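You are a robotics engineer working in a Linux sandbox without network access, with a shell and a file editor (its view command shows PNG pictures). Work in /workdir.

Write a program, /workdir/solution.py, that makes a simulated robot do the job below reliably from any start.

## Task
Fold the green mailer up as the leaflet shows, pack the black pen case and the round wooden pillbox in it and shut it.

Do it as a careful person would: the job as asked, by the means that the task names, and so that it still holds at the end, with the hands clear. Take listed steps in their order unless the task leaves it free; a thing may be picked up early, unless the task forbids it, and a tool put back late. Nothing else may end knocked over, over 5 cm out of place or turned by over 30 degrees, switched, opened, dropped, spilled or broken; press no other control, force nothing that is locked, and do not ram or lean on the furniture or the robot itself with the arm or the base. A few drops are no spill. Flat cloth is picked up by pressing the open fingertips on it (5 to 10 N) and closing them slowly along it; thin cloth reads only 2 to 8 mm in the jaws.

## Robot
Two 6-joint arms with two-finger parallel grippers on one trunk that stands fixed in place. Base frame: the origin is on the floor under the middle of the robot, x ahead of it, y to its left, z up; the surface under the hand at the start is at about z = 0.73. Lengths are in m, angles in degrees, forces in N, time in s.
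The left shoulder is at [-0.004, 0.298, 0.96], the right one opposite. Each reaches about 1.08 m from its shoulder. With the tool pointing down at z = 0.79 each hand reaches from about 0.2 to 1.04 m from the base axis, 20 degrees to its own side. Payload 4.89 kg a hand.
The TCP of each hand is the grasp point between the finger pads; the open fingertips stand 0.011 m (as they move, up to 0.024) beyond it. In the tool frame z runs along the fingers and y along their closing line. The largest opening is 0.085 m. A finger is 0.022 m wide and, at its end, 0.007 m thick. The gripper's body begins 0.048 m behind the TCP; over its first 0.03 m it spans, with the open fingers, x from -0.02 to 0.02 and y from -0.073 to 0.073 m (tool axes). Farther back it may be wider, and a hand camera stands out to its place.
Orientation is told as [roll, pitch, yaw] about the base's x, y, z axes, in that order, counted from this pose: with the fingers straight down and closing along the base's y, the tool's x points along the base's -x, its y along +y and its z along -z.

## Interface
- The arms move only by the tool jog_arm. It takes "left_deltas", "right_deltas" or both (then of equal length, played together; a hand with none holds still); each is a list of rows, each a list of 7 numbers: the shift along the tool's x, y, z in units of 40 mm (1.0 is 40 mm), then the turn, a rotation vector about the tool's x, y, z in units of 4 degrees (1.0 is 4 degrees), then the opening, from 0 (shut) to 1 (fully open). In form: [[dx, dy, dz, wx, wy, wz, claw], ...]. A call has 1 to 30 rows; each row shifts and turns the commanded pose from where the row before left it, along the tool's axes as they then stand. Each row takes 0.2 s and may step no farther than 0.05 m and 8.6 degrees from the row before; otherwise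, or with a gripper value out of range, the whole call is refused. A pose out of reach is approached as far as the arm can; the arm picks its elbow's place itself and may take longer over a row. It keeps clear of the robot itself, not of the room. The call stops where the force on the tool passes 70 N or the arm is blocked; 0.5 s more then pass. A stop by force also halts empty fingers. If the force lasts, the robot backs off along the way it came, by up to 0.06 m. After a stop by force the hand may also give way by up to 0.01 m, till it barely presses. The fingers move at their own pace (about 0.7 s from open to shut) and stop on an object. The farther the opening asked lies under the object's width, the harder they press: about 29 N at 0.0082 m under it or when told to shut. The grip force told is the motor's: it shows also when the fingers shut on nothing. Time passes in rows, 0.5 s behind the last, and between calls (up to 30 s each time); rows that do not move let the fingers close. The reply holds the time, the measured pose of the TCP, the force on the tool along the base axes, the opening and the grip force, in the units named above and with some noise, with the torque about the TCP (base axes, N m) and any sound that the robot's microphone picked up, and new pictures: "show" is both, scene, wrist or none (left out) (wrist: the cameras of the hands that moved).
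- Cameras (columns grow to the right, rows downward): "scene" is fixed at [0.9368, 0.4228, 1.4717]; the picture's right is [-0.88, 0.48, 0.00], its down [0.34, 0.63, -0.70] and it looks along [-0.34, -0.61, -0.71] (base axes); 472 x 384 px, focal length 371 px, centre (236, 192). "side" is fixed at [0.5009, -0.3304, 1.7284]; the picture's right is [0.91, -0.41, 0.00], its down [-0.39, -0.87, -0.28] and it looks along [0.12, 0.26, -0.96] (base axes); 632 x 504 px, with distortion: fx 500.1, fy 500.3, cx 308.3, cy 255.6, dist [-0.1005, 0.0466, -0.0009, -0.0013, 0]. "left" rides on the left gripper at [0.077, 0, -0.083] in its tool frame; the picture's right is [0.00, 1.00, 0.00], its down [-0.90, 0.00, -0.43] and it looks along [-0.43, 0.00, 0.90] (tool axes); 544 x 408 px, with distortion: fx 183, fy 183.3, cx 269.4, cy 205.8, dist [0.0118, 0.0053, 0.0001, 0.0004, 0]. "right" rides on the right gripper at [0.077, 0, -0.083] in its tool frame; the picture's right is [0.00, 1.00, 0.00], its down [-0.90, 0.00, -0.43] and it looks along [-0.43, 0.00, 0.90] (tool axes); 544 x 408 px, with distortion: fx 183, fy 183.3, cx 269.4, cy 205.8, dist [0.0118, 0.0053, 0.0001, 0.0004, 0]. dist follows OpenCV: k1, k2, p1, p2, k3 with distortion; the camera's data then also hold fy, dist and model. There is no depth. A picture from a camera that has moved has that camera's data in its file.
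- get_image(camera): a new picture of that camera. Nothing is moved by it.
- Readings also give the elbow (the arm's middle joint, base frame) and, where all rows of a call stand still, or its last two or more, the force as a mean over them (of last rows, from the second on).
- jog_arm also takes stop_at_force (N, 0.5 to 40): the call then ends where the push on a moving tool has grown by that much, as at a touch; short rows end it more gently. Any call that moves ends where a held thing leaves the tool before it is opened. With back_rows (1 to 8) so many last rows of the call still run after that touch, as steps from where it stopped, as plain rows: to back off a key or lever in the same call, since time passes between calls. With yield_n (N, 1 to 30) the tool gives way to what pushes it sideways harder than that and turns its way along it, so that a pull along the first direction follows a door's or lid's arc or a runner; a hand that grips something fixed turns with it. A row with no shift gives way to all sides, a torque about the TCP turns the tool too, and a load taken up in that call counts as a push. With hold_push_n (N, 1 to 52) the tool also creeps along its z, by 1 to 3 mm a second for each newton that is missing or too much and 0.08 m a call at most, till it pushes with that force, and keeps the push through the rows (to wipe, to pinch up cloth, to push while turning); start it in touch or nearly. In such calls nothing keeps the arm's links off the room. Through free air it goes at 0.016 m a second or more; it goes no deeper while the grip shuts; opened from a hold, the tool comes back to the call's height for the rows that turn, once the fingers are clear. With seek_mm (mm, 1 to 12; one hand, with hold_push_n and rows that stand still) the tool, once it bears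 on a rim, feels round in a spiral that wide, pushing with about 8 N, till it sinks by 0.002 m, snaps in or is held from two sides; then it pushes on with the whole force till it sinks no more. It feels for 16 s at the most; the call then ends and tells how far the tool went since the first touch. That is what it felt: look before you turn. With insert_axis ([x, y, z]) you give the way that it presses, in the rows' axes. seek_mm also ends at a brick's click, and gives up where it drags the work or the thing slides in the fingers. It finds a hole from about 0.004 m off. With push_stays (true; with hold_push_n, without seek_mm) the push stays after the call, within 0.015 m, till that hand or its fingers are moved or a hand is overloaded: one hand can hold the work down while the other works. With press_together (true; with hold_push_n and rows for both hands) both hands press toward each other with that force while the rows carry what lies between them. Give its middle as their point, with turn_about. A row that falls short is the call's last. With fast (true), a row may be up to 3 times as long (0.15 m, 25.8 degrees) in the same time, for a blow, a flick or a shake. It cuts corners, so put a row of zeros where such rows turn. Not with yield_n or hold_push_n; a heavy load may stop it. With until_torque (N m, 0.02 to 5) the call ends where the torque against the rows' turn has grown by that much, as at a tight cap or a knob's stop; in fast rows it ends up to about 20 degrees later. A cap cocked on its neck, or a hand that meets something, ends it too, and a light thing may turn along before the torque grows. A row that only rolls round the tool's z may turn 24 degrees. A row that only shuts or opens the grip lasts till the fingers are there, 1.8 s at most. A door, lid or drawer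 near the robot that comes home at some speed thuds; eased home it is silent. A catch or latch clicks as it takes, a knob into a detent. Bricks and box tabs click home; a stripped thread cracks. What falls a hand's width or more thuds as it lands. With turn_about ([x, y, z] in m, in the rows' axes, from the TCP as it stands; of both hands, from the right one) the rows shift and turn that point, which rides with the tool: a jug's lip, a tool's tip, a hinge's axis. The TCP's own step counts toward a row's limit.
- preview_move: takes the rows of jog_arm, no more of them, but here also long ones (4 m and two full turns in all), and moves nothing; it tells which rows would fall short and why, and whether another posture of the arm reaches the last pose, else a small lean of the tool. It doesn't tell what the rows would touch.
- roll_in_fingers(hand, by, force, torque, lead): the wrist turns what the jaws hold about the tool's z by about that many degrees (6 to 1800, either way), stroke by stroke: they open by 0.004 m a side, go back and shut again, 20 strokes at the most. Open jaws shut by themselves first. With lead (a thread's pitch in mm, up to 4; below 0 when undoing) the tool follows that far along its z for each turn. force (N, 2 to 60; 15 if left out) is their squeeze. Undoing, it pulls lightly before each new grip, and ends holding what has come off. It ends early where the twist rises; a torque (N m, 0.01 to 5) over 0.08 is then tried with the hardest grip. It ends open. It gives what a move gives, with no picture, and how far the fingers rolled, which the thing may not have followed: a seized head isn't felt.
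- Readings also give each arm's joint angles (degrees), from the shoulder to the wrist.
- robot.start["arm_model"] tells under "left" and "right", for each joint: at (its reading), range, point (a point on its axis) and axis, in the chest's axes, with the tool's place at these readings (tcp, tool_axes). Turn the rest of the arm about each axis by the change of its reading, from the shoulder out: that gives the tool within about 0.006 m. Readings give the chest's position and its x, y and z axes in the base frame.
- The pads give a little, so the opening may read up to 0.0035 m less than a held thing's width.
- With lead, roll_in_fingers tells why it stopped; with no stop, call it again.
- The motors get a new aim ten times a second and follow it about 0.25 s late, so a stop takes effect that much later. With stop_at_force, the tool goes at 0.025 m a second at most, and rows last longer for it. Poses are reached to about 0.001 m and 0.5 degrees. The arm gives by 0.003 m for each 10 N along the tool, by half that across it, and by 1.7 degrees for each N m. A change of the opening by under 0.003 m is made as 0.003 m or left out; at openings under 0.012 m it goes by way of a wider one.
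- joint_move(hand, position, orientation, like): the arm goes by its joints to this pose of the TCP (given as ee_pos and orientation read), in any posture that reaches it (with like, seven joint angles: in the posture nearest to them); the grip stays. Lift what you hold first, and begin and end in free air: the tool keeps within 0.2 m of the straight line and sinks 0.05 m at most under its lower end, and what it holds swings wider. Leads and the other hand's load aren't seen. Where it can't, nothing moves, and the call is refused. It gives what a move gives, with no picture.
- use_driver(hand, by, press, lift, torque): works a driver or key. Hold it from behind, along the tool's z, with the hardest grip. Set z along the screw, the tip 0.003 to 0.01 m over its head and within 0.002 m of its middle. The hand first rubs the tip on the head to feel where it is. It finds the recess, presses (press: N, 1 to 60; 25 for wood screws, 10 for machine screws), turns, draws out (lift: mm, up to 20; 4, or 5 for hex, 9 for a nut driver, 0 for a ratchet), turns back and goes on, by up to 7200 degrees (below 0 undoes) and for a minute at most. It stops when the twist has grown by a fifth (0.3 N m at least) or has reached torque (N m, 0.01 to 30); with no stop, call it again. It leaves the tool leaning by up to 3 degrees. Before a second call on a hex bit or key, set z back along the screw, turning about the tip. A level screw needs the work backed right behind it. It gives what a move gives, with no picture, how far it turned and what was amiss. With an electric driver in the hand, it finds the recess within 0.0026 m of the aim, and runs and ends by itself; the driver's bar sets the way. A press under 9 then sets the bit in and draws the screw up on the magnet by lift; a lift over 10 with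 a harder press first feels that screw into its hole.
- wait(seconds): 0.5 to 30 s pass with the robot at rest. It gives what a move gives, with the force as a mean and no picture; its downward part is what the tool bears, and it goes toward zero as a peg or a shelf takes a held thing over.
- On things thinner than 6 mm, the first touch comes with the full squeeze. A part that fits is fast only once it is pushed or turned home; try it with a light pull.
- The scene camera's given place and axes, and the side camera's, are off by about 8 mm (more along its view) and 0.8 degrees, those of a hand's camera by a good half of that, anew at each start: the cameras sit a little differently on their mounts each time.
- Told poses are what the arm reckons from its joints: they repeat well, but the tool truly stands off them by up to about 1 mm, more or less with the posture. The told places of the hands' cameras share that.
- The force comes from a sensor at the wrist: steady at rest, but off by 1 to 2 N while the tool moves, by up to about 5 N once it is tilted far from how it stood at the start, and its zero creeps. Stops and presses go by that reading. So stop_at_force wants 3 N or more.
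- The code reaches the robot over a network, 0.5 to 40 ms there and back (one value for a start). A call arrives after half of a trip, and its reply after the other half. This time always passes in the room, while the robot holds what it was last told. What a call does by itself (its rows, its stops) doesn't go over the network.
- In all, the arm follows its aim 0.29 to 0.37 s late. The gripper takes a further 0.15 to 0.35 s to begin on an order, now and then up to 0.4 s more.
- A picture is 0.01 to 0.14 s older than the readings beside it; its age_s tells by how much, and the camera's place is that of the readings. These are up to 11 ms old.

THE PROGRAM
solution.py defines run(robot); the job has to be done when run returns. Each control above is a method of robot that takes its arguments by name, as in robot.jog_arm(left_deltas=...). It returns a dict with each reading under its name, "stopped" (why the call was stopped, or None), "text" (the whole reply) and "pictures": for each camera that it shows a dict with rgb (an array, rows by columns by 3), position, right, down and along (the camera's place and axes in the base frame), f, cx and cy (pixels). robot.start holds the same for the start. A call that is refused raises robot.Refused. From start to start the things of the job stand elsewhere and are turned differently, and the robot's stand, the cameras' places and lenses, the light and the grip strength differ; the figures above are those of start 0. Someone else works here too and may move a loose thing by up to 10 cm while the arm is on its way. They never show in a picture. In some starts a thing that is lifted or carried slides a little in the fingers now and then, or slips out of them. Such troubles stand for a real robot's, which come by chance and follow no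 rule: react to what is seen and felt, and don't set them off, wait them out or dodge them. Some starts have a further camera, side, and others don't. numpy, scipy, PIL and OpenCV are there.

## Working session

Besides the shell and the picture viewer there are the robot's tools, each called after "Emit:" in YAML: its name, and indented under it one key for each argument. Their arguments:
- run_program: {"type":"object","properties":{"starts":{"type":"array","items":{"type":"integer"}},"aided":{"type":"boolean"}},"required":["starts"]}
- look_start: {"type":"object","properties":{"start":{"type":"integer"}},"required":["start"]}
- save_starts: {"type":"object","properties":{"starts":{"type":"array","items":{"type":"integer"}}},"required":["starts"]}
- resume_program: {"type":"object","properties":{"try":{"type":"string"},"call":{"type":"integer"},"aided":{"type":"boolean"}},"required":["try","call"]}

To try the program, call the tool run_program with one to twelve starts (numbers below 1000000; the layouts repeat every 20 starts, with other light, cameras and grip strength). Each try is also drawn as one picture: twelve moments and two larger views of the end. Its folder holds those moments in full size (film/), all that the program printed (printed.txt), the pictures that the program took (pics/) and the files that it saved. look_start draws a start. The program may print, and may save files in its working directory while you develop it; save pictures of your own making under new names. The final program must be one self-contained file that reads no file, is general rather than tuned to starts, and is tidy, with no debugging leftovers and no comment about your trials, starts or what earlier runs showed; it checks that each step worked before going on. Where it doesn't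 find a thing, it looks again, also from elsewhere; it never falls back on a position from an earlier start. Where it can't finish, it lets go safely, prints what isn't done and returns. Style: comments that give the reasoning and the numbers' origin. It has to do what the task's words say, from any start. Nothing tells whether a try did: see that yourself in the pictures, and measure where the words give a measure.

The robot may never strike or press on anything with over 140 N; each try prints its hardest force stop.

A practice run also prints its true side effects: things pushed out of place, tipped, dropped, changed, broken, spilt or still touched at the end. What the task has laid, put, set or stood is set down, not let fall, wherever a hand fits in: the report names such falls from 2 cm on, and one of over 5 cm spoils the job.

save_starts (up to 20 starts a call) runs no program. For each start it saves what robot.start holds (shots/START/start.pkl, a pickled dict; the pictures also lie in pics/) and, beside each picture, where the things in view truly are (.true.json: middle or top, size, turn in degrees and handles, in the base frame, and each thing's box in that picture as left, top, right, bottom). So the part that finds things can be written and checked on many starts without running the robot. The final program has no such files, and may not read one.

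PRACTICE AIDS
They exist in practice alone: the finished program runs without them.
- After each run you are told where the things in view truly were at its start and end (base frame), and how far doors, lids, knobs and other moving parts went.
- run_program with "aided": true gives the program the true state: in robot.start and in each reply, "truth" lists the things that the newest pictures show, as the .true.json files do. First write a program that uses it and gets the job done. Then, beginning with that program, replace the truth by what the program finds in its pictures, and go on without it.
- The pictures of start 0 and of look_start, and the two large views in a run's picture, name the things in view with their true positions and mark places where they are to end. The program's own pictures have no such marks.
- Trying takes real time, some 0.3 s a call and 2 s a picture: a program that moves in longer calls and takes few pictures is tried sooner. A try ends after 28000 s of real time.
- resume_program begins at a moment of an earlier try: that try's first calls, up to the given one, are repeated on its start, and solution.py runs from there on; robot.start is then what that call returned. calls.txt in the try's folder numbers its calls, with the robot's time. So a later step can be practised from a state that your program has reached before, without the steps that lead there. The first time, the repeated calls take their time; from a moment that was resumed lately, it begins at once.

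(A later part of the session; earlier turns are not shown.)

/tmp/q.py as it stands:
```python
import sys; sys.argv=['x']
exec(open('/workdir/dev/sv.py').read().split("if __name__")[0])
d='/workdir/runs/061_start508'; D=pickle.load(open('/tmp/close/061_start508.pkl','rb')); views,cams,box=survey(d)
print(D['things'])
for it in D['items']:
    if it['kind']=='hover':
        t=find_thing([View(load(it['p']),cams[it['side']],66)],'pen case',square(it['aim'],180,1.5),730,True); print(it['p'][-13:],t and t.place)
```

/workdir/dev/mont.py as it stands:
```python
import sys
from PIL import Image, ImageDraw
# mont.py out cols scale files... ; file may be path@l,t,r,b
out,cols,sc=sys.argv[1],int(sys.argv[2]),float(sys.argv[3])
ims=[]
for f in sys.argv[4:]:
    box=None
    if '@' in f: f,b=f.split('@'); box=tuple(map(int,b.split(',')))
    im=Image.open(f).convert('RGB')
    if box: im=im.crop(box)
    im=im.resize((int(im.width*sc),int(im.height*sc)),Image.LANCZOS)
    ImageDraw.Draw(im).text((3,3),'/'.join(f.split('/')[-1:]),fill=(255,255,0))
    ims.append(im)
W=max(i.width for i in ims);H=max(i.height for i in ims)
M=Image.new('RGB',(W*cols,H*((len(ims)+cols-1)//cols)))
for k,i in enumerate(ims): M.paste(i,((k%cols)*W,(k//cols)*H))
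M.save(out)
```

View /tmp/m.png

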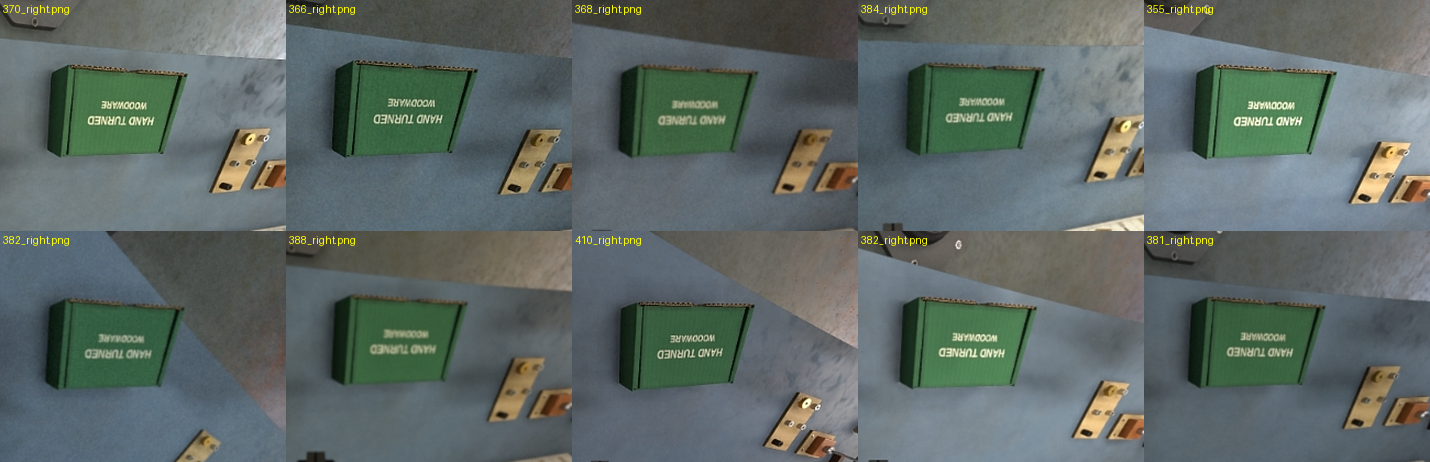

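Emit:
run_program:
  starts: [620,625,632,633,634,635,636,637,638,639]

```text
start 620: the program ran to its end; ended at 651 s after 353 calls; force stops 0; side effects: none; picture: runs/062_start620/film.png
truly, at the start (base frame, m): green mailer middle [0.566, -0.071, 0.731], turned -107.0 degrees; black pen case middle [0.668, -0.344, 0.739], turned -121.0 degrees; green mailer inside top [0.57, -0.072, 0.733], turned -107.0 degrees; round wooden pillbox middle [0.546, -0.381, 0.74], turned -49.0 degrees; green mailer left inner wall middle [0.623, 0.118, 0.731], turned to 0.0 degrees (shut 90.0, open 0.0); green mailer left wall top middle [0.613, 0.084, 0.731], turned to 0.0 degrees (shut 90.0, open 0.0); green mailer left outer wall middle [0.603, 0.05, 0.731], turned to -0.0 degrees (shut 90.0, open 0.0); green mailer left back ear middle [0.683, 0.014, 0.731], turned to 0.0 degrees (shut 90.0, open 0.0); green mailer left front ear middle [0.516, 0.065, 0.731], turned to -0.0 degrees (shut 90.0, open 0.0); green mailer left lid wing middle [0.766, -0.021, 0.731], turned to 0.0 degrees (shut 90.0, open 0.0); green mailer right inner wall middle [0.509, -0.259, 0.731], turned to 0.0 degrees (shut 90.0, open 0.0); green mailer right wall top middle [0.519, -0.225, 0.731], turned to 0.0 degrees (shut 90.0, open 0.0); green mailer back wall middle [0.651, -0.097, 0.731], turned to -0.0 degrees (shut 90.0, open 0.0); green mailer right outer wall middle [0.529, -0.191, 0.731], turned to -0.0 degrees (shut 90.0, open 0.0); green mailer front wall middle [0.481, -0.045, 0.731], turned to 0.0 degrees (shut 90.0, open 0.0); green mailer right back ear middle [0.616, -0.206, 0.731], turned to 0.0 degrees (shut 90.0, open 0.0)
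truly, at the end (base frame, m): green mailer middle [0.548, 0.014, 0.731], turned -75.0 degrees; black pen case middle [0.583, 0.024, 0.742], turned -76.0 degrees; green mailer inside top [0.552, 0.015, 0.733], turned -75.0 degrees; round wooden pillbox middle [0.53, 0.011, 0.743], turned -20.0 degrees; green mailer right wall top middle [0.57, -0.073, 0.796], turned to 93.4 degrees (shut 90.0, open 0.0); green mailer left wall top middle [0.525, 0.102, 0.796], turned to 92.8 degrees (shut 90.0, open 0.0); green mailer right back ear middle [0.6, -0.065, 0.762], turned to 89.5 degrees (shut 90.0, open 0.0); green mailer right lid wing middle [0.569, -0.065, 0.77], turned to 89.1 degrees (shut 90.0, open 0.0); green mailer left back ear middle [0.555, 0.109, 0.762], turned to 89.5 degrees (shut 90.0, open 0.0); green mailer right outer wall middle [0.571, -0.076, 0.764], turned to 89.6 degrees (shut 90.0, open 0.0); green mailer left lid wing middle [0.528, 0.094, 0.77], turned to 89.1 degrees (shut 90.0, open 0.0); green mailer left outer wall middle [0.524, 0.105, 0.764], turned to 89.6 degrees (shut 90.0, open 0.0); green mailer right inner wall middle [0.569, -0.069, 0.764], turned to 86.0 degrees (shut 90.0, open 0.0); green mailer left inner wall middle [0.526, 0.098, 0.764], turned to 86.5 degrees (shut 90.0, open 0.0); green mailer right front ear middle [0.54, -0.081, 0.763], turned to 89.5 degrees (shut 90.0, open 0.0); green mailer left front ear middle [0.494, 0.093, 0.763], turned to 89.7 degrees (shut 90.0, open 0.0)
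truly, parts that move: green mailer left inner wall turns from 90 (shut) to 0 (open) degrees: 0 at the start, 0 to 123.2 on the way, 86.5 at the end; green mailer left wall top turns from 90 (shut) to 0 (open) degrees: 0 at the start, -0.3 to 94.2 on the way, 92.8 at the end; green mailer left outer wall turns from 90 (shut) to 0 (open) degrees: -0 at the start, -0.5 to 90.6 on the way, 89.6 at the end; green mailer left back ear turns from 90 (shut) to 0 (open) degrees: 0 at the start, -18.4 to 160.7 on the way, 89.5 at the end; green mailer left front ear turns from 90 (shut) to 0 (open) degrees: -0 at the start, -21.9 to 167.3 on the way, 89.7 at the end; green mailer left lid wing turns from 90 (shut) to 0 (open) degrees: 0 at the start, 0 to 157.9 on the way, 89.1 at the end; green mailer right inner wall turns from 90 (shut) to 0 (open) degrees: 0 at the start, 0 to 111.9 on the way, 86 at the end; green mailer right wall top turns from 90 (shut) to 0 (open) degrees: 0 at the start, 0 to 99.2 on the way, 93.4 at the end
The mailer is folded, packed and shut.

start 625: the program ran to its end; ended at 600 s after 312 calls; force stops 0; side effects: none; picture: runs/062_start625/film.png
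truly, at the start (base frame, m): green mailer middle [0.612, -0.078, 0.731], turned -101.0 degrees; black pen case middle [0.65, -0.495, 0.739], turned -54.0 degrees; green mailer inside top [0.616, -0.079, 0.733], turned -101.0 degrees; round wooden pillbox middle [0.71, -0.34, 0.74], turned -108.0 degrees; green mailer left outer wall middle [0.637, 0.046, 0.731], turned to -0.0 degrees (shut 90.0, open 0.0); green mailer left wall top middle [0.644, 0.081, 0.731], turned to 0.0 degrees (shut 90.0, open 0.0); green mailer left back ear middle [0.721, 0.018, 0.731], turned to 0.0 degrees (shut 90.0, open 0.0); green mailer left inner wall middle [0.651, 0.115, 0.731], turned to 0.0 degrees (shut 90.0, open 0.0); green mailer left front ear middle [0.549, 0.052, 0.731], turned to -0.0 degrees (shut 90.0, open 0.0); green mailer back wall middle [0.7, -0.095, 0.731], turned to -0.0 degrees (shut 90.0, open 0.0); green mailer front wall middle [0.525, -0.061, 0.731], turned to 0.0 degrees (shut 90.0, open 0.0); green mailer left lid wing middle [0.806, -0.008, 0.731], turned to 0.0 degrees (shut 90.0, open 0.0); green mailer lid middle [0.785, -0.112, 0.731], turned to -0.0 degrees (shut 90.0, open 0.0); green mailer right inner wall middle [0.574, -0.271, 0.731], turned to 0.0 degrees (shut 90.0, open 0.0); green mailer right wall top middle [0.581, -0.237, 0.731], turned to 0.0 degrees (shut 90.0, open 0.0); green mailer right outer wall middle [0.588, -0.202, 0.731], turned to -0.0 degrees (shut 90.0, open 0.0)
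truly, at the end (base frame, m): green mailer middle [0.596, -0.078, 0.731], turned -89.0 degrees; black pen case middle [0.633, -0.078, 0.742], turned -89.0 degrees; green mailer inside top [0.6, -0.078, 0.733], turned -89.0 degrees; round wooden pillbox middle [0.58, -0.078, 0.743], turned -77.0 degrees; green mailer right wall top middle [0.598, -0.168, 0.796], turned to 93.1 degrees (shut 90.0, open 0.0); green mailer left wall top middle [0.595, 0.012, 0.796], turned to 92.7 degrees (shut 90.0, open 0.0); green mailer right back ear middle [0.629, -0.168, 0.762], turned to 89.5 degrees (shut 90.0, open 0.0); green mailer left back ear middle [0.626, 0.012, 0.762], turned to 89.5 degrees (shut 90.0, open 0.0); green mailer right lid wing middle [0.599, -0.16, 0.77], turned to 89.1 degrees (shut 90.0, open 0.0); green mailer left lid wing middle [0.596, 0.004, 0.77], turned to 89.1 degrees (shut 90.0, open 0.0); green mailer right outer wall middle [0.598, -0.172, 0.764], turned to 89.6 degrees (shut 90.0, open 0.0); green mailer left outer wall middle [0.595, 0.015, 0.764], turned to 89.6 degrees (shut 90.0, open 0.0); green mailer right inner wall middle [0.598, -0.165, 0.764], turned to 86.2 degrees (shut 90.0, open 0.0); green mailer left inner wall middle [0.595, 0.008, 0.764], turned to 86.7 degrees (shut 90.0, open 0.0); green mailer left front ear middle [0.563, 0.011, 0.763], turned to 89.6 degrees (shut 90.0, open 0.0); green mailer right front ear middle [0.566, -0.169, 0.763], turned to 89.5 degrees (shut 90.0, open 0.0)
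truly, parts that move: green mailer left outer wall turns from 90 (shut) to 0 (open) degrees: -0 at the start, -0.5 to 90.5 on the way, 89.6 at the end; green mailer left wall top turns from 90 (shut) to 0 (open) degrees: 0 at the start, -0.2 to 94.2 on the way, 92.7 at the end; green mailer left back ear turns from 90 (shut) to 0 (open) degrees: 0 at the start, -19.6 to 162 on the way, 89.5 at the end; green mailer left inner wall turns from 90 (shut) to 0 (open) degrees: 0 at the start, 0 to 123.3 on the way, 86.7 at the end; green mailer left front ear turns from 90 (shut) to 0 (open) degrees: -0 at the start, -20.3 to 165.3 on the way, 89.6 at the end; green mailer back wall turns from 90 (shut) to 0 (open) degrees: -0 at the start, -0 to 144.8 on the way, 91.2 at the end; green mailer front wall turns from 90 (shut) to 0 (open) degrees: 0 at the start, 0 to 145.3 on the way, 89.2 at the end; green mailer left lid wing turns from 90 (shut) to 0 (open) degrees: 0 at the start, 0 to 157.6 on the way, 89.1 at the end
The mailer is folded, packed and shut.

start 632: the program ran to its end; ended at 612 s after 311 calls; force stops 0; side effects: none; picture: runs/062_start632/film.png
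truly, at the start (base frame, m): green mailer middle [0.686, 0.01, 0.731], turned -73.0 degrees; black pen case middle [0.626, -0.337, 0.739], turned 101.0 degrees; green mailer inside top [0.69, 0.011, 0.733], turned -73.0 degrees; round wooden pillbox middle [0.77, -0.306, 0.74], turned 10.0 degrees; green mailer left front ear middle [0.568, 0.093, 0.731], turned to -0.0 degrees (shut 90.0, open 0.0); green mailer left inner wall middle [0.627, 0.198, 0.731], turned to 0.0 degrees (shut 90.0, open 0.0); green mailer left wall top middle [0.637, 0.164, 0.731], turned to 0.0 degrees (shut 90.0, open 0.0); green mailer left outer wall middle [0.648, 0.13, 0.731], turned to -0.0 degrees (shut 90.0, open 0.0); green mailer front wall middle [0.601, -0.017, 0.731], turned to 0.0 degrees (shut 90.0, open 0.0); green mailer left back ear middle [0.735, 0.146, 0.731], turned to 0.0 degrees (shut 90.0, open 0.0); green mailer right front ear middle [0.637, -0.126, 0.731], turned to -0.0 degrees (shut 90.0, open 0.0); green mailer right inner wall middle [0.745, -0.178, 0.731], turned to 0.0 degrees (shut 90.0, open 0.0); green mailer right wall top middle [0.734, -0.144, 0.731], turned to 0.0 degrees (shut 90.0, open 0.0); knurled brass nut middle [0.69, 0.395, 0.745], turned -90.0 degrees; green mailer right outer wall middle [0.724, -0.11, 0.731], turned to -0.0 degrees (shut 90.0, open 0.0); green mailer back wall middle [0.771, 0.037, 0.731], turned to -0.0 degrees (shut 90.0, open 0.0)
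truly, at the end (base frame, m): green mailer middle [0.644, 0.007, 0.731], turned -89.0 degrees; black pen case middle [0.681, 0.007, 0.742], turned 91.0 degrees; green mailer inside top [0.648, 0.007, 0.733], turned -89.0 degrees; round wooden pillbox middle [0.629, 0.008, 0.743], turned 41.0 degrees; green mailer right wall top middle [0.646, -0.084, 0.796], turned to 92.9 degrees (shut 90.0, open 0.0); green mailer left wall top middle [0.643, 0.097, 0.796], turned to 93.1 degrees (shut 90.0, open 0.0); green mailer right back ear middle [0.676, -0.083, 0.762], turned to 89.5 degrees (shut 90.0, open 0.0); green mailer left back ear middle [0.674, 0.097, 0.762], turned to 89.5 degrees (shut 90.0, open 0.0); green mailer right lid wing middle [0.647, -0.076, 0.77], turned to 89.4 degrees (shut 90.0, open 0.0); green mailer left lid wing middle [0.644, 0.089, 0.77], turned to 89.1 degrees (shut 90.0, open 0.0); green mailer right outer wall middle [0.646, -0.087, 0.764], turned to 89.6 degrees (shut 90.0, open 0.0); green mailer left outer wall middle [0.643, 0.1, 0.764], turned to 89.6 degrees (shut 90.0, open 0.0); green mailer right inner wall middle [0.646, -0.08, 0.764], turned to 86.4 degrees (shut 90.0, open 0.0); green mailer left inner wall middle [0.643, 0.093, 0.764], turned to 86.2 degrees (shut 90.0, open 0.0); green mailer right front ear middle [0.614, -0.084, 0.763], turned to 89.5 degrees (shut 90.0, open 0.0); green mailer left front ear middle [0.611, 0.096, 0.763], turned to 89.6 degrees (shut 90.0, open 0.0)
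truly, parts that move: green mailer left front ear turns from 90 (shut) to 0 (open) degrees: -0 at the start, -22.5 to 166.6 on the way, 89.6 at the end; green mailer left inner wall turns from 90 (shut) to 0 (open) degrees: 0 at the start, 0 to 122.9 on the way, 86.2 at the end; green mailer left wall top turns from 90 (shut) to 0 (open) degrees: 0 at the start, -0.2 to 94.6 on the way, 93.1 at the end; green mailer left outer wall turns from 90 (shut) to 0 (open) degrees: -0 at the start, -1 to 90.5 on the way, 89.6 at the end; green mailer front wall turns from 90 (shut) to 0 (open) degrees: 0 at the start, 0 to 146.2 on the way, 89.3 at the end; green mailer left back ear turns from 90 (shut) to 0 (open) degrees: 0 at the start, -19.4 to 160.1 on the way, 89.5 at the end; green mailer right front ear turns from 90 (shut) to 0 (open) degrees: -0 at the start, -22.5 to 165.3 on the way, 89.5 at the end; green mailer right inner wall turns from 90 (shut) to 0 (open) degrees: 0 at the start, 0 to 112.4 on the way, 86.4 at the end
The mailer is folded, packed and shut.

start 633: the program ran to its end; ended at 629 s after 330 calls; force stops 0; side effects: none; picture: runs/062_start633/film.png
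truly, at the start (base frame, m): green mailer middle [0.545, -0.043, 0.731], turned -90.0 degrees; black pen case middle [0.693, -0.341, 0.739], turned -120.0 degrees; green mailer inside top [0.549, -0.043, 0.733], turned -90.0 degrees; round wooden pillbox middle [0.553, -0.364, 0.74], turned -63.0 degrees; green mailer left back ear middle [0.634, 0.071, 0.731], turned to 0.0 degrees (shut 90.0, open 0.0); green mailer left lid wing middle [0.723, 0.062, 0.731], turned to 0.0 degrees (shut 90.0, open 0.0); green mailer left outer wall middle [0.546, 0.083, 0.731], turned to -0.0 degrees (shut 90.0, open 0.0); green mailer left wall top middle [0.546, 0.119, 0.731], turned to 0.0 degrees (shut 90.0, open 0.0); green mailer left inner wall middle [0.547, 0.154, 0.731], turned to 0.0 degrees (shut 90.0, open 0.0); green mailer back wall middle [0.635, -0.044, 0.731], turned to -0.0 degrees (shut 90.0, open 0.0); green mailer lid middle [0.722, -0.044, 0.731], turned to -0.0 degrees (shut 90.0, open 0.0); green mailer right inner wall middle [0.544, -0.24, 0.731], turned to 0.0 degrees (shut 90.0, open 0.0); green mailer left front ear middle [0.459, 0.072, 0.731], turned to -0.0 degrees (shut 90.0, open 0.0); green mailer tuck flap middle [0.806, -0.045, 0.731], turned to -0.0 degrees (shut 90.0, open 0.0); green mailer right wall top middle [0.544, -0.205, 0.731], turned to 0.0 degrees (shut 90.0, open 0.0); green mailer front wall middle [0.457, -0.043, 0.731], turned to -0.0 degrees (shut 90.0, open 0.0)
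truly, at the end (base frame, m): green mailer middle [0.576, 0.002, 0.731], turned -59.0 degrees; black pen case middle [0.608, 0.02, 0.742], turned -60.0 degrees; green mailer inside top [0.58, 0.004, 0.733], turned -59.0 degrees; round wooden pillbox middle [0.561, -0.006, 0.743], turned -33.0 degrees; green mailer left wall top middle [0.531, 0.079, 0.796], turned to 92.9 degrees (shut 90.0, open 0.0); green mailer right wall top middle [0.622, -0.076, 0.796], turned to 93.7 degrees (shut 90.0, open 0.0); green mailer right back ear middle [0.649, -0.06, 0.762], turned to 89.5 degrees (shut 90.0, open 0.0); green mailer left back ear middle [0.557, 0.095, 0.762], turned to 89.5 degrees (shut 90.0, open 0.0); green mailer left lid wing middle [0.536, 0.073, 0.77], turned to 89.1 degrees (shut 90.0, open 0.0); green mailer right lid wing middle [0.619, -0.069, 0.77], turned to 89.1 degrees (shut 90.0, open 0.0); green mailer left outer wall middle [0.529, 0.082, 0.764], turned to 89.6 degrees (shut 90.0, open 0.0); green mailer right outer wall middle [0.624, -0.079, 0.764], turned to 89.6 degrees (shut 90.0, open 0.0); green mailer left inner wall middle [0.533, 0.076, 0.764], turned to 86.5 degrees (shut 90.0, open 0.0); green mailer right inner wall middle [0.62, -0.073, 0.764], turned to 85.6 degrees (shut 90.0, open 0.0); green mailer left front ear middle [0.503, 0.063, 0.763], turned to 89.7 degrees (shut 90.0, open 0.0); green mailer right front ear middle [0.595, -0.092, 0.763], turned to 89.5 degrees (shut 90.0, open 0.0)
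truly, parts that move: green mailer left back ear turns from 90 (shut) to 0 (open) degrees: 0 at the start, -17.6 to 162.2 on the way, 89.5 at the end; green mailer left lid wing turns from 90 (shut) to 0 (open) degrees: 0 at the start, 0 to 159 on the way, 89.1 at the end; green mailer left outer wall turns from 90 (shut) to 0 (open) degrees: -0 at the start, -0.3 to 90.5 on the way, 89.6 at the end; green mailer left wall top turns from 90 (shut) to 0 (open) degrees: 0 at the start, -0.3 to 94.3 on the way, 92.9 at the end; green mailer left inner wall turns from 90 (shut) to 0 (open) degrees: 0 at the start, 0 to 123.2 on the way, 86.5 at the end; green mailer back wall turns from 90 (shut) to 0 (open) degrees: -0 at the start, -0 to 144 on the way, 91.1 at the end; green mailer lid turns from 90 (shut) to 0 (open) degrees: -0 at the start, -37.9 to 91.3 on the way, 91.3 at the end; green mailer right inner wall turns from 90 (shut) to 0 (open) degrees: 0 at the start, 0 to 114.2 on the way, 85.6 at the end
The mailer is folded, packed and shut.

start 634: the program ran to its end; ended at 609 s after 323 calls; force stops 0; side effects: none; picture: runs/062_start634/film.png
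truly, at the start (base frame, m): green mailer middle [0.694, -0.112, 0.731], turned -3.0 degrees; black pen case middle [0.644, -0.308, 0.739], turned 159.0 degrees; green mailer inside top [0.694, -0.108, 0.733], turned -3.0 degrees; round wooden pillbox middle [0.567, -0.422, 0.74], turned -51.0 degrees; green mailer left back ear middle [0.583, -0.019, 0.731], turned to 0.0 degrees (shut 90.0, open 0.0); green mailer left lid wing middle [0.596, 0.069, 0.731], turned to 0.0 degrees (shut 90.0, open 0.0); green mailer left outer wall middle [0.568, -0.106, 0.731], turned to -0.0 degrees (shut 90.0, open 0.0); green mailer left wall top middle [0.532, -0.104, 0.731], turned to 0.0 degrees (shut 90.0, open 0.0); green mailer left inner wall middle [0.497, -0.103, 0.731], turned to 0.0 degrees (shut 90.0, open 0.0); green mailer back wall middle [0.698, -0.023, 0.731], turned to -0.0 degrees (shut 90.0, open 0.0); green mailer lid middle [0.702, 0.064, 0.731], turned to -0.0 degrees (shut 90.0, open 0.0); green mailer tuck flap middle [0.706, 0.148, 0.731], turned to -0.0 degrees (shut 90.0, open 0.0); green mailer left front ear middle [0.575, -0.194, 0.731], turned to -0.0 degrees (shut 90.0, open 0.0); green mailer right lid wing middle [0.808, 0.06, 0.731], turned to 0.0 degrees (shut 90.0, open 0.0); green mailer front wall middle [0.69, -0.201, 0.731], turned to 0.0 degrees (shut 90.0, open 0.0); green mailer right back ear middle [0.813, -0.03, 0.731], turned to 0.0 degrees (shut 90.0, open 0.0)
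truly, at the end (base frame, m): green mailer middle [0.545, -0.002, 0.731], turned -89.0 degrees; black pen case middle [0.581, -0.001, 0.742], turned -89.0 degrees; green mailer inside top [0.549, -0.002, 0.733], turned -89.0 degrees; round wooden pillbox middle [0.526, -0.001, 0.743], turned -5.0 degrees; green mailer left wall top middle [0.544, 0.088, 0.797], turned to 88.3 degrees (shut 90.0, open 0.0); green mailer right wall top middle [0.546, -0.092, 0.796], turned to 93.5 degrees (shut 90.0, open 0.0); green mailer right back ear middle [0.577, -0.091, 0.762], turned to 89.5 degrees (shut 90.0, open 0.0); green mailer left back ear middle [0.574, 0.089, 0.762], turned to 89.5 degrees (shut 90.0, open 0.0); green mailer right lid wing middle [0.547, -0.084, 0.77], turned to 89.1 degrees (shut 90.0, open 0.0); green mailer left lid wing middle [0.545, 0.081, 0.77], turned to 89.1 degrees (shut 90.0, open 0.0); green mailer left outer wall middle [0.543, 0.092, 0.764], turned to 89.6 degrees (shut 90.0, open 0.0); green mailer right outer wall middle [0.546, -0.095, 0.764], turned to 89.6 degrees (shut 90.0, open 0.0); green mailer left inner wall middle [0.544, 0.085, 0.765], turned to 91.1 degrees (shut 90.0, open 0.0); green mailer right inner wall middle [0.546, -0.088, 0.764], turned to 85.8 degrees (shut 90.0, open 0.0); green mailer left front ear middle [0.512, 0.088, 0.763], turned to 89.7 degrees (shut 90.0, open 0.0); green mailer right front ear middle [0.514, -0.092, 0.763], turned to 89.5 degrees (shut 90.0, open 0.0)
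truly, parts that move: green mailer left back ear turns from 90 (shut) to 0 (open) degrees: 0 at the start, -19.3 to 160.1 on the way, 89.5 at the end; green mailer left lid wing turns from 90 (shut) to 0 (open) degrees: 0 at the start, 0 to 159 on the way, 89.1 at the end; green mailer left outer wall turns from 90 (shut) to 0 (open) degrees: -0 at the start, -0.8 to 90.5 on the way, 89.6 at the end; green mailer left wall top turns from 90 (shut) to 0 (open) degrees: 0 at the start, -0.3 to 88.8 on the way, 88.3 at the end; green mailer left inner wall turns from 90 (shut) to 0 (open) degrees: 0 at the start, 0 to 123.3 on the way, 91.1 at the end; green mailer back wall turns from 90 (shut) to 0 (open) degrees: -0 at the start, -0 to 144.7 on the way, 91.2 at the end; green mailer lid turns from 90 (shut) to 0 (open) degrees: -0 at the start, -37.2 to 91.2 on the way, 91.2 at the end; green mailer tuck flap turns from 90 (shut) to 0 (open) degrees: -0 at the start, -0 to 116.3 on the way, 88.4 at the end
The mailer is folded, packed and shut.

start 635: the program ran to its end; ended at 597 s after 323 calls; force stops 0; side effects: none; picture: runs/062_start635/film.png
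truly, at the start (base frame, m): green mailer middle [0.665, 0.049, 0.731], turned -148.0 degrees; black pen case middle [0.755, -0.333, 0.739], turned -87.0 degrees; green mailer inside top [0.667, 0.045, 0.733], turned -148.0 degrees; round wooden pillbox middle [0.639, -0.383, 0.74], turned 21.0 degrees; green mailer front wall middle [0.618, 0.123, 0.731], turned to 0.0 degrees (shut 90.0, open 0.0); green mailer left front ear middle [0.715, 0.184, 0.731], turned to -0.0 degrees (shut 90.0, open 0.0); green mailer left outer wall middle [0.772, 0.116, 0.731], turned to -0.0 degrees (shut 90.0, open 0.0); green mailer left wall top middle [0.802, 0.135, 0.731], turned to 0.0 degrees (shut 90.0, open 0.0); green mailer right front ear middle [0.521, 0.061, 0.731], turned to -0.0 degrees (shut 90.0, open 0.0); green mailer left inner wall middle [0.832, 0.154, 0.731], turned to 0.0 degrees (shut 90.0, open 0.0); knurled brass nut middle [0.64, 0.395, 0.745], turned -90.0 degrees; green mailer back wall middle [0.713, -0.027, 0.731], turned to -0.0 degrees (shut 90.0, open 0.0); green mailer left back ear middle [0.809, 0.036, 0.731], turned to 0.0 degrees (shut 90.0, open 0.0); steel bush middle [0.695, 0.395, 0.744], turned -90.0 degrees; green mailer right outer wall middle [0.559, -0.019, 0.731], turned to -0.0 degrees (shut 90.0, open 0.0); black spacer middle [0.75, 0.395, 0.747], turned -90.0 degrees
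truly, at the end (base frame, m): green mailer middle [0.589, 0.053, 0.731], turned -91.0 degrees; black pen case middle [0.626, 0.054, 0.742], turned -91.0 degrees; green mailer inside top [0.593, 0.053, 0.733], turned -91.0 degrees; round wooden pillbox middle [0.574, 0.055, 0.743], turned 64.0 degrees; green mailer right wall top middle [0.587, -0.037, 0.796], turned to 93.0 degrees (shut 90.0, open 0.0); green mailer left wall top middle [0.591, 0.143, 0.797], turned to 89.3 degrees (shut 90.0, open 0.0); green mailer right back ear middle [0.618, -0.038, 0.762], turned to 89.5 degrees (shut 90.0, open 0.0); green mailer right lid wing middle [0.589, -0.029, 0.77], turned to 89.3 degrees (shut 90.0, open 0.0); green mailer left back ear middle [0.622, 0.143, 0.762], turned to 89.5 degrees (shut 90.0, open 0.0); green mailer right outer wall middle [0.587, -0.04, 0.764], turned to 89.6 degrees (shut 90.0, open 0.0); green mailer left lid wing middle [0.592, 0.135, 0.77], turned to 89.1 degrees (shut 90.0, open 0.0); green mailer left outer wall middle [0.591, 0.147, 0.764], turned to 89.6 degrees (shut 90.0, open 0.0); green mailer right inner wall middle [0.587, -0.033, 0.764], turned to 86.3 degrees (shut 90.0, open 0.0); green mailer left inner wall middle [0.591, 0.14, 0.765], turned to 90.1 degrees (shut 90.0, open 0.0); green mailer right front ear middle [0.556, -0.036, 0.763], turned to 89.5 degrees (shut 90.0, open 0.0); green mailer left front ear middle [0.559, 0.144, 0.763], turned to 89.7 degrees (shut 90.0, open 0.0)
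truly, parts that move: green mailer front wall turns from 90 (shut) to 0 (open) degrees: 0 at the start, 0 to 144.3 on the way, 89.2 at the end; green mailer left front ear turns from 90 (shut) to 0 (open) degrees: -0 at the start, -17.6 to 167.8 on the way, 89.7 at the end; green mailer left outer wall turns from 90 (shut) to 0 (open) degrees: -0 at the start, -0.5 to 90.8 on the way, 89.6 at the end; green mailer left wall top turns from 90 (shut) to 0 (open) degrees: 0 at the start, -0.3 to 89.7 on the way, 89.3 at the end; green mailer right front ear turns from 90 (shut) to 0 (open) degrees: -0 at the start, -17.6 to 165.8 on the way, 89.5 at the end; green mailer left inner wall turns from 90 (shut) to 0 (open) degrees: 0 at the start, 0 to 123.9 on the way, 90.1 at the end; green mailer back wall turns from 90 (shut) to 0 (open) degrees: -0 at the start, -0 to 144.1 on the way, 91.2 at the end; green mailer left back ear turns from 90 (shut) to 0 (open) degrees: 0 at the start, -17.9 to 159.5 on the way, 89.5 at the end
The mailer is folded, packed and shut.

start 636: the program ran to its end; ended at 618 s after 315 calls; force stops 0; side effects: none; picture: runs/062_start636/film.png
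truly, at the start (base frame, m): green mailer middle [0.61, -0.02, 0.731], turned -99.0 degrees; black pen case middle [0.714, -0.313, 0.739], turned -116.0 degrees; green mailer inside top [0.614, -0.02, 0.733], turned -99.0 degrees; round wooden pillbox middle [0.511, -0.319, 0.74], turned 32.0 degrees; green mailer left outer wall middle [0.63, 0.105, 0.731], turned to -0.0 degrees (shut 90.0, open 0.0); green mailer left wall top middle [0.636, 0.14, 0.731], turned to 0.0 degrees (shut 90.0, open 0.0); green mailer left inner wall middle [0.641, 0.175, 0.731], turned to 0.0 degrees (shut 90.0, open 0.0); green mailer left front ear middle [0.542, 0.108, 0.731], turned to -0.0 degrees (shut 90.0, open 0.0); green mailer left back ear middle [0.715, 0.08, 0.731], turned to 0.0 degrees (shut 90.0, open 0.0); green mailer front wall middle [0.522, -0.006, 0.731], turned to 0.0 degrees (shut 90.0, open 0.0); green mailer back wall middle [0.698, -0.034, 0.731], turned to -0.0 degrees (shut 90.0, open 0.0); green mailer left lid wing middle [0.801, 0.057, 0.731], turned to 0.0 degrees (shut 90.0, open 0.0); green mailer lid middle [0.784, -0.048, 0.731], turned to -0.0 degrees (shut 90.0, open 0.0); green mailer right outer wall middle [0.59, -0.144, 0.731], turned to -0.0 degrees (shut 90.0, open 0.0); green mailer right front ear middle [0.505, -0.119, 0.731], turned to -0.0 degrees (shut 90.0, open 0.0); green mailer right back ear middle [0.678, -0.147, 0.731], turned to 0.0 degrees (shut 90.0, open 0.0)
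truly, at the end (base frame, m): green mailer middle [0.541, -0.012, 0.731], turned -93.0 degrees; black pen case middle [0.577, -0.013, 0.742], turned -93.0 degrees; green mailer inside top [0.545, -0.012, 0.733], turned -93.0 degrees; round wooden pillbox middle [0.527, -0.011, 0.743], turned 70.0 degrees; green mailer right wall top middle [0.536, -0.102, 0.796], turned to 93.5 degrees (shut 90.0, open 0.0); green mailer left wall top middle [0.545, 0.078, 0.796], turned to 93.4 degrees (shut 90.0, open 0.0); green mailer right back ear middle [0.567, -0.104, 0.762], turned to 89.5 degrees (shut 90.0, open 0.0); green mailer left back ear middle [0.576, 0.076, 0.762], turned to 89.5 degrees (shut 90.0, open 0.0); green mailer right lid wing middle [0.538, -0.095, 0.77], turned to 89.1 degrees (shut 90.0, open 0.0); green mailer left lid wing middle [0.546, 0.07, 0.77], turned to 89.1 degrees (shut 90.0, open 0.0); green mailer right outer wall middle [0.536, -0.106, 0.764], turned to 89.6 degrees (shut 90.0, open 0.0); green mailer left outer wall middle [0.545, 0.081, 0.764], turned to 89.6 degrees (shut 90.0, open 0.0); green mailer right inner wall middle [0.536, -0.099, 0.764], turned to 85.9 degrees (shut 90.0, open 0.0); green mailer left inner wall middle [0.545, 0.074, 0.764], turned to 86.0 degrees (shut 90.0, open 0.0); green mailer left front ear middle [0.513, 0.079, 0.763], turned to 89.5 degrees (shut 90.0, open 0.0); green mailer right front ear middle [0.504, -0.101, 0.763], turned to 89.5 degrees (shut 90.0, open 0.0)
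truly, parts that move: green mailer left outer wall turns from 90 (shut) to 0 (open) degrees: -0 at the start, -1.1 to 90.5 on the way, 89.6 at the end; green mailer left wall top turns from 90 (shut) to 0 (open) degrees: 0 at the start, -0.3 to 94.7 on the way, 93.4 at the end; green mailer left inner wall turns from 90 (shut) to 0 (open) degrees: 0 at the start, 0 to 123.1 on the way, 86 at the end; green mailer left front ear turns from 90 (shut) to 0 (open) degrees: -0 at the start, -20.4 to 167.4 on the way, 89.5 at the end; green mailer left back ear turns from 90 (shut) to 0 (open) degrees: 0 at the start, -18.6 to 159.9 on the way, 89.5 at the end; green mailer front wall turns from 90 (shut) to 0 (open) degrees: 0 at the start, 0 to 145.4 on the way, 89.2 at the end; green mailer back wall turns from 90 (shut) to 0 (open) degrees: -0 at the start, -0 to 144.4 on the way, 91.2 at the end; green mailer left lid wing turns from 90 (shut) to 0 (open) degrees: 0 at the start, 0 to 158.3 on the way, 89.1 at the end
The mailer is folded, packed and shut.

start 637: the program ran to its end; ended at 598 s after 301 calls; force stops 0; side effects: none; picture: runs/062_start637/film.png
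truly, at the start (base frame, m): green mailer middle [0.522, -0.023, 0.731], turned -88.0 degrees; black pen case middle [0.785, -0.281, 0.739], turned 151.0 degrees; green mailer inside top [0.526, -0.023, 0.733], turned -88.0 degrees; round wooden pillbox middle [0.658, -0.239, 0.74], turned 148.0 degrees; green mailer left inner wall middle [0.517, 0.174, 0.731], turned to 0.0 degrees (shut 90.0, open 0.0); green mailer left wall top middle [0.517, 0.139, 0.731], turned to 0.0 degrees (shut 90.0, open 0.0); green mailer left outer wall middle [0.518, 0.103, 0.731], turned to -0.0 degrees (shut 90.0, open 0.0); green mailer left back ear middle [0.606, 0.095, 0.731], turned to 0.0 degrees (shut 90.0, open 0.0); green mailer left front ear middle [0.431, 0.09, 0.731], turned to -0.0 degrees (shut 90.0, open 0.0); green mailer right inner wall middle [0.527, -0.22, 0.731], turned to 0.0 degrees (shut 90.0, open 0.0); green mailer left lid wing middle [0.696, 0.088, 0.731], turned to 0.0 degrees (shut 90.0, open 0.0); green mailer right wall top middle [0.526, -0.184, 0.731], turned to 0.0 degrees (shut 90.0, open 0.0); green mailer back wall middle [0.611, -0.02, 0.731], turned to -0.0 degrees (shut 90.0, open 0.0); green mailer front wall middle [0.433, -0.025, 0.731], turned to -0.0 degrees (shut 90.0, open 0.0); knurled brass nut middle [0.59, 0.395, 0.745], turned -90.0 degrees; green mailer right back ear middle [0.613, -0.135, 0.731], turned to 0.0 degrees (shut 90.0, open 0.0)
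truly, at the end (base frame, m): green mailer middle [0.547, -0.008, 0.731], turned -87.0 degrees; black pen case middle [0.584, -0.008, 0.742], turned -87.0 degrees; green mailer inside top [0.551, -0.008, 0.733], turned -87.0 degrees; round wooden pillbox middle [0.53, -0.009, 0.743], turned 166.0 degrees; green mailer left wall top middle [0.542, 0.082, 0.797], turned to 89.3 degrees (shut 90.0, open 0.0); green mailer right wall top middle [0.553, -0.098, 0.796], turned to 93.6 degrees (shut 90.0, open 0.0); green mailer left back ear middle [0.573, 0.083, 0.762], turned to 89.5 degrees (shut 90.0, open 0.0); green mailer right back ear middle [0.583, -0.097, 0.762], turned to 89.5 degrees (shut 90.0, open 0.0); green mailer left lid wing middle [0.544, 0.074, 0.77], turned to 89.1 degrees (shut 90.0, open 0.0); green mailer left outer wall middle [0.542, 0.085, 0.764], turned to 89.6 degrees (shut 90.0, open 0.0); green mailer right lid wing middle [0.553, -0.091, 0.77], turned to 89.1 degrees (shut 90.0, open 0.0); green mailer right outer wall middle [0.553, -0.102, 0.764], turned to 89.6 degrees (shut 90.0, open 0.0); green mailer left inner wall middle [0.542, 0.078, 0.765], turned to 90.1 degrees (shut 90.0, open 0.0); green mailer right inner wall middle [0.552, -0.095, 0.764], turned to 85.7 degrees (shut 90.0, open 0.0); green mailer left front ear middle [0.51, 0.08, 0.763], turned to 89.6 degrees (shut 90.0, open 0.0); green mailer right front ear middle [0.521, -0.1, 0.763], turned to 89.5 degrees (shut 90.0, open 0.0)
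truly, parts that move: green mailer left inner wall turns from 90 (shut) to 0 (open) degrees: 0 at the start, 0 to 122.8 on the way, 90.1 at the end; green mailer left wall top turns from 90 (shut) to 0 (open) degrees: 0 at the start, -0.3 to 89.8 on the way, 89.3 at the end; green mailer left outer wall turns from 90 (shut) to 0 (open) degrees: -0 at the start, -1 to 90.5 on the way, 89.6 at the end; green mailer left back ear turns from 90 (shut) to 0 (open) degrees: 0 at the start, -19.5 to 162.9 on the way, 89.5 at the end; green mailer left front ear turns from 90 (shut) to 0 (open) degrees: -0 at the start, -21.9 to 167.2 on the way, 89.6 at the end; green mailer right inner wall turns from 90 (shut) to 0 (open) degrees: 0 at the start, 0 to 111.7 on the way, 85.7 at the end; green mailer left lid wing turns from 90 (shut) to 0 (open) degrees: 0 at the start, 0 to 157.7 on the way, 89.1 at the end; green mailer right wall top turns from 90 (shut) to 0 (open) degrees: 0 at the start, 0 to 98 on the way, 93.6 at the end
The mailer is folded, packed and shut.

start 638: the program ran to its end; ended at 814 s after 442 calls; force stops 0; side effects: none; picture: runs/062_start638/film.png
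truly, at the start (base frame, m): green mailer middle [0.74, 0.266, 0.731], turned 84.0 degrees; black pen case middle [0.912, -0.005, 0.739], turned 162.0 degrees; green mailer inside top [0.736, 0.266, 0.733], turned 84.0 degrees; round wooden pillbox middle [0.97, 0.078, 0.74], turned -74.0 degrees; green mailer right back ear middle [0.665, 0.389, 0.731], turned to 0.0 degrees (shut 90.0, open 0.0); green mailer right lid wing middle [0.575, 0.39, 0.731], turned to 0.0 degrees (shut 90.0, open 0.0); green mailer right inner wall middle [0.76, 0.462, 0.731], turned to 0.0 degrees (shut 90.0, open 0.0); green mailer right wall top middle [0.757, 0.427, 0.731], turned to 0.0 degrees (shut 90.0, open 0.0); green mailer right outer wall middle [0.753, 0.391, 0.731], turned to -0.0 degrees (shut 90.0, open 0.0); green mailer left inner wall middle [0.719, 0.07, 0.731], turned to 0.0 degrees (shut 90.0, open 0.0); green mailer back wall middle [0.651, 0.275, 0.731], turned to -0.0 degrees (shut 90.0, open 0.0); green mailer lid middle [0.564, 0.284, 0.731], turned to -0.0 degrees (shut 90.0, open 0.0); green mailer left wall top middle [0.723, 0.105, 0.731], turned to -0.0 degrees (shut 90.0, open 0.0); green mailer right front ear middle [0.839, 0.371, 0.731], turned to -0.0 degrees (shut 90.0, open 0.0); green mailer left back ear middle [0.641, 0.161, 0.731], turned to 0.0 degrees (shut 90.0, open 0.0); green mailer tuck flap middle [0.481, 0.293, 0.731], turned to -0.0 degrees (shut 90.0, open 0.0)
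truly, at the end (base frame, m): green mailer middle [0.619, 0.33, 0.731], turned -58.0 degrees; black pen case middle [0.65, 0.349, 0.742], turned 122.0 degrees; green mailer inside top [0.622, 0.332, 0.733], turned -58.0 degrees; round wooden pillbox middle [0.609, 0.324, 0.743], turned -25.0 degrees; green mailer right wall top middle [0.667, 0.253, 0.796], turned to 91.8 degrees (shut 90.0, open 0.0); green mailer left wall top middle [0.57, 0.406, 0.796], turned to 93.0 degrees (shut 90.0, open 0.0); green mailer right lid wing middle [0.663, 0.261, 0.77], turned to 89.1 degrees (shut 90.0, open 0.0); green mailer right outer wall middle [0.668, 0.251, 0.764], turned to 89.6 degrees (shut 90.0, open 0.0); green mailer right front ear middle [0.64, 0.237, 0.763], turned to 89.5 degrees (shut 90.0, open 0.0); green mailer left back ear middle [0.596, 0.422, 0.762], turned to 89.5 degrees (shut 90.0, open 0.0); green mailer right inner wall middle [0.665, 0.257, 0.764], turned to 87.5 degrees (shut 90.0, open 0.0); green mailer left lid wing middle [0.576, 0.4, 0.77], turned to 89.1 degrees (shut 90.0, open 0.0); green mailer left outer wall middle [0.569, 0.409, 0.764], turned to 89.6 degrees (shut 90.0, open 0.0); green mailer left inner wall middle [0.572, 0.403, 0.764], turned to 86.4 degrees (shut 90.0, open 0.0); green mailer right back ear middle [0.693, 0.27, 0.762], turned to 89.5 degrees (shut 90.0, open 0.0); green mailer left front ear middle [0.544, 0.389, 0.763], turned to 89.5 degrees (shut 90.0, open 0.0)
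truly, parts that move: green mailer right back ear turns from 90 (shut) to 0 (open) degrees: 0 at the start, -19 to 157.2 on the way, 89.5 at the end; green mailer right lid wing turns from 90 (shut) to 0 (open) degrees: 0 at the start, 0 to 156.9 on the way, 89.1 at the end; green mailer right inner wall turns from 90 (shut) to 0 (open) degrees: 0 at the start, 0 to 113.9 on the way, 87.5 at the end; green mailer right wall top turns from 90 (shut) to 0 (open) degrees: 0 at the start, -0.3 to 99.2 on the way, 91.8 at the end; green mailer right outer wall turns from 90 (shut) to 0 (open) degrees: -0 at the start, -0 to 90.4 on the way, 89.6 at the end; green mailer left inner wall turns from 90 (shut) to 0 (open) degrees: 0 at the start, 0 to 122.9 on the way, 86.4 at the end; green mailer back wall turns from 90 (shut) to 0 (open) degrees: -0 at the start, -0 to 144.5 on the way, 91.2 at the end; green mailer lid turns from 90 (shut) to 0 (open) degrees: -0 at the start, -38.9 to 91.3 on the way, 91.2 at the end
Trying again: the pen case is not between the fingers.
The mailer is folded, packed and shut.

start 639: the program ran to its end; ended at 670 s after 363 calls; force stops 0; side effects: none; picture: runs/062_start639/film.png
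truly, at the start (base frame, m): green mailer middle [0.457, 0.058, 0.731], turned -53.0 degrees; black pen case middle [0.642, -0.31, 0.739], turned 152.0 degrees; green mailer inside top [0.46, 0.06, 0.733], turned -53.0 degrees; round wooden pillbox middle [0.524, -0.277, 0.74], turned 8.0 degrees; green mailer lid middle [0.598, 0.163, 0.731], turned to -0.0 degrees (shut 90.0, open 0.0); green mailer tuck flap middle [0.666, 0.213, 0.731], turned to -0.0 degrees (shut 90.0, open 0.0); green mailer left lid wing middle [0.535, 0.248, 0.731], turned to 0.0 degrees (shut 90.0, open 0.0); green mailer back wall middle [0.528, 0.111, 0.731], turned to -0.0 degrees (shut 90.0, open 0.0); green mailer right lid wing middle [0.662, 0.078, 0.731], turned to 0.0 degrees (shut 90.0, open 0.0); green mailer left back ear middle [0.459, 0.202, 0.731], turned to 0.0 degrees (shut 90.0, open 0.0); black spacer middle [0.55, 0.395, 0.747], turned -90.0 degrees; green mailer right back ear middle [0.596, 0.018, 0.731], turned to 0.0 degrees (shut 90.0, open 0.0); steel bush middle [0.495, 0.395, 0.744], turned -90.0 degrees; knurled brass nut middle [0.44, 0.395, 0.745], turned -90.0 degrees; mailer leaflet middle [0.863, 0.009, 0.863], turned -86.0 degrees; small peg board middle [0.495, 0.42, 0.737], turned -90.0 degrees
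truly, at the end (base frame, m): green mailer middle [0.436, 0.054, 0.731], turned -89.0 degrees; black pen case middle [0.472, 0.058, 0.742], turned -89.0 degrees; green mailer inside top [0.44, 0.054, 0.733], turned -89.0 degrees; round wooden pillbox middle [0.419, 0.056, 0.743], turned 38.0 degrees; green mailer right wall top middle [0.437, -0.036, 0.796], turned to 93.3 degrees (shut 90.0, open 0.0); green mailer left wall top middle [0.434, 0.144, 0.797], turned to 89.8 degrees (shut 90.0, open 0.0); green mailer right back ear middle [0.468, -0.036, 0.762], turned to 89.5 degrees (shut 90.0, open 0.0); green mailer right lid wing middle [0.438, -0.028, 0.77], turned to 89.1 degrees (shut 90.0, open 0.0); green mailer right outer wall middle [0.437, -0.039, 0.764], turned to 89.6 degrees (shut 90.0, open 0.0); green mailer left back ear middle [0.465, 0.145, 0.762], turned to 89.5 degrees (shut 90.0, open 0.0); green mailer left lid wing middle [0.435, 0.136, 0.77], turned to 89.6 degrees (shut 90.0, open 0.0); green mailer right inner wall middle [0.437, -0.032, 0.764], turned to 86.0 degrees (shut 90.0, open 0.0); green mailer left outer wall middle [0.434, 0.148, 0.764], turned to 89.6 degrees (shut 90.0, open 0.0); green mailer left inner wall middle [0.434, 0.14, 0.765], turned to 89.6 degrees (shut 90.0, open 0.0); green mailer right front ear middle [0.405, -0.037, 0.763], turned to 89.5 degrees (shut 90.0, open 0.0); green mailer left front ear middle [0.402, 0.144, 0.763], turned to 89.5 degrees (shut 90.0, open 0.0)
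truly, parts that move: green mailer lid turns from 90 (shut) to 0 (open) degrees: -0 at the start, -38.5 to 91.3 on the way, 91.2 at the end; green mailer tuck flap turns from 90 (shut) to 0 (open) degrees: -0 at the start, -0.5 to 116.5 on the way, 88.4 at the end; green mailer left lid wing turns from 90 (shut) to 0 (open) degrees: 0 at the start, 0 to 160.3 on the way, 89.6 at the end; green mailer back wall turns from 90 (shut) to 0 (open) degrees: -0 at the start, -0 to 144.9 on the way, 91.2 at the end; green mailer right lid wing turns from 90 (shut) to 0 (open) degrees: 0 at the start, 0 to 157.2 on the way, 89.1 at the end; green mailer left back ear turns from 90 (shut) to 0 (open) degrees: 0 at the start, -20.1 to 162.5 on the way, 89.5 at the end; green mailer right back ear turns from 90 (shut) to 0 (open) degrees: 0 at the start, -20.1 to 154.9 on the way, 89.5 at the end; green mailer right front ear turns from 90 (shut) to 0 (open) degrees: -0 at the start, -20.4 to 168.5 on the way, 89.5 at the end
The mailer is folded, packed and shut.
```

```bash
cd /workdir && cmp solution.py final_061.py && echo "final unchanged"; F=""; for s in 620 625 632 633 634 635 636 637 638 639; do F="$F $(ls runs/062_start$s/pics/*_right.png | tail -1)@240,20,500,230"; done; python dev/mont.py /tmp/m.png 5 1.0 $F
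python dev/close.py /workdir/runs/062_start638
sed -i 's/061_start508/062_start638/g' /tmp/q.py && python /tmp/q.py
```

```text
final unchanged
062_start638 [('h', '393'), ('h', '407'), ('h', '412'), ('b', '430'), ('b', '451'), ('h', '458'), ('b', '476')]
{'pen case': array([908.,  -4., 160.]), 'pillbox': array([964.,  80.,   0.])}
/393_left.png [907.9  -4.3 163.5]
/407_left.png [861.5  79.9 160.5]
/412_left.png [859.9  81.4 159. ]
/458_left.png None
```

View /tmp/m.png

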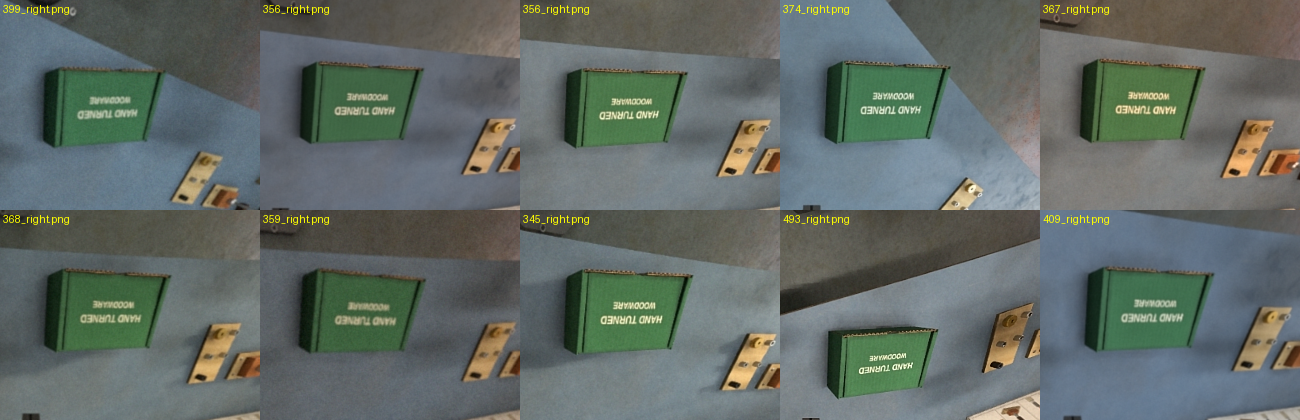

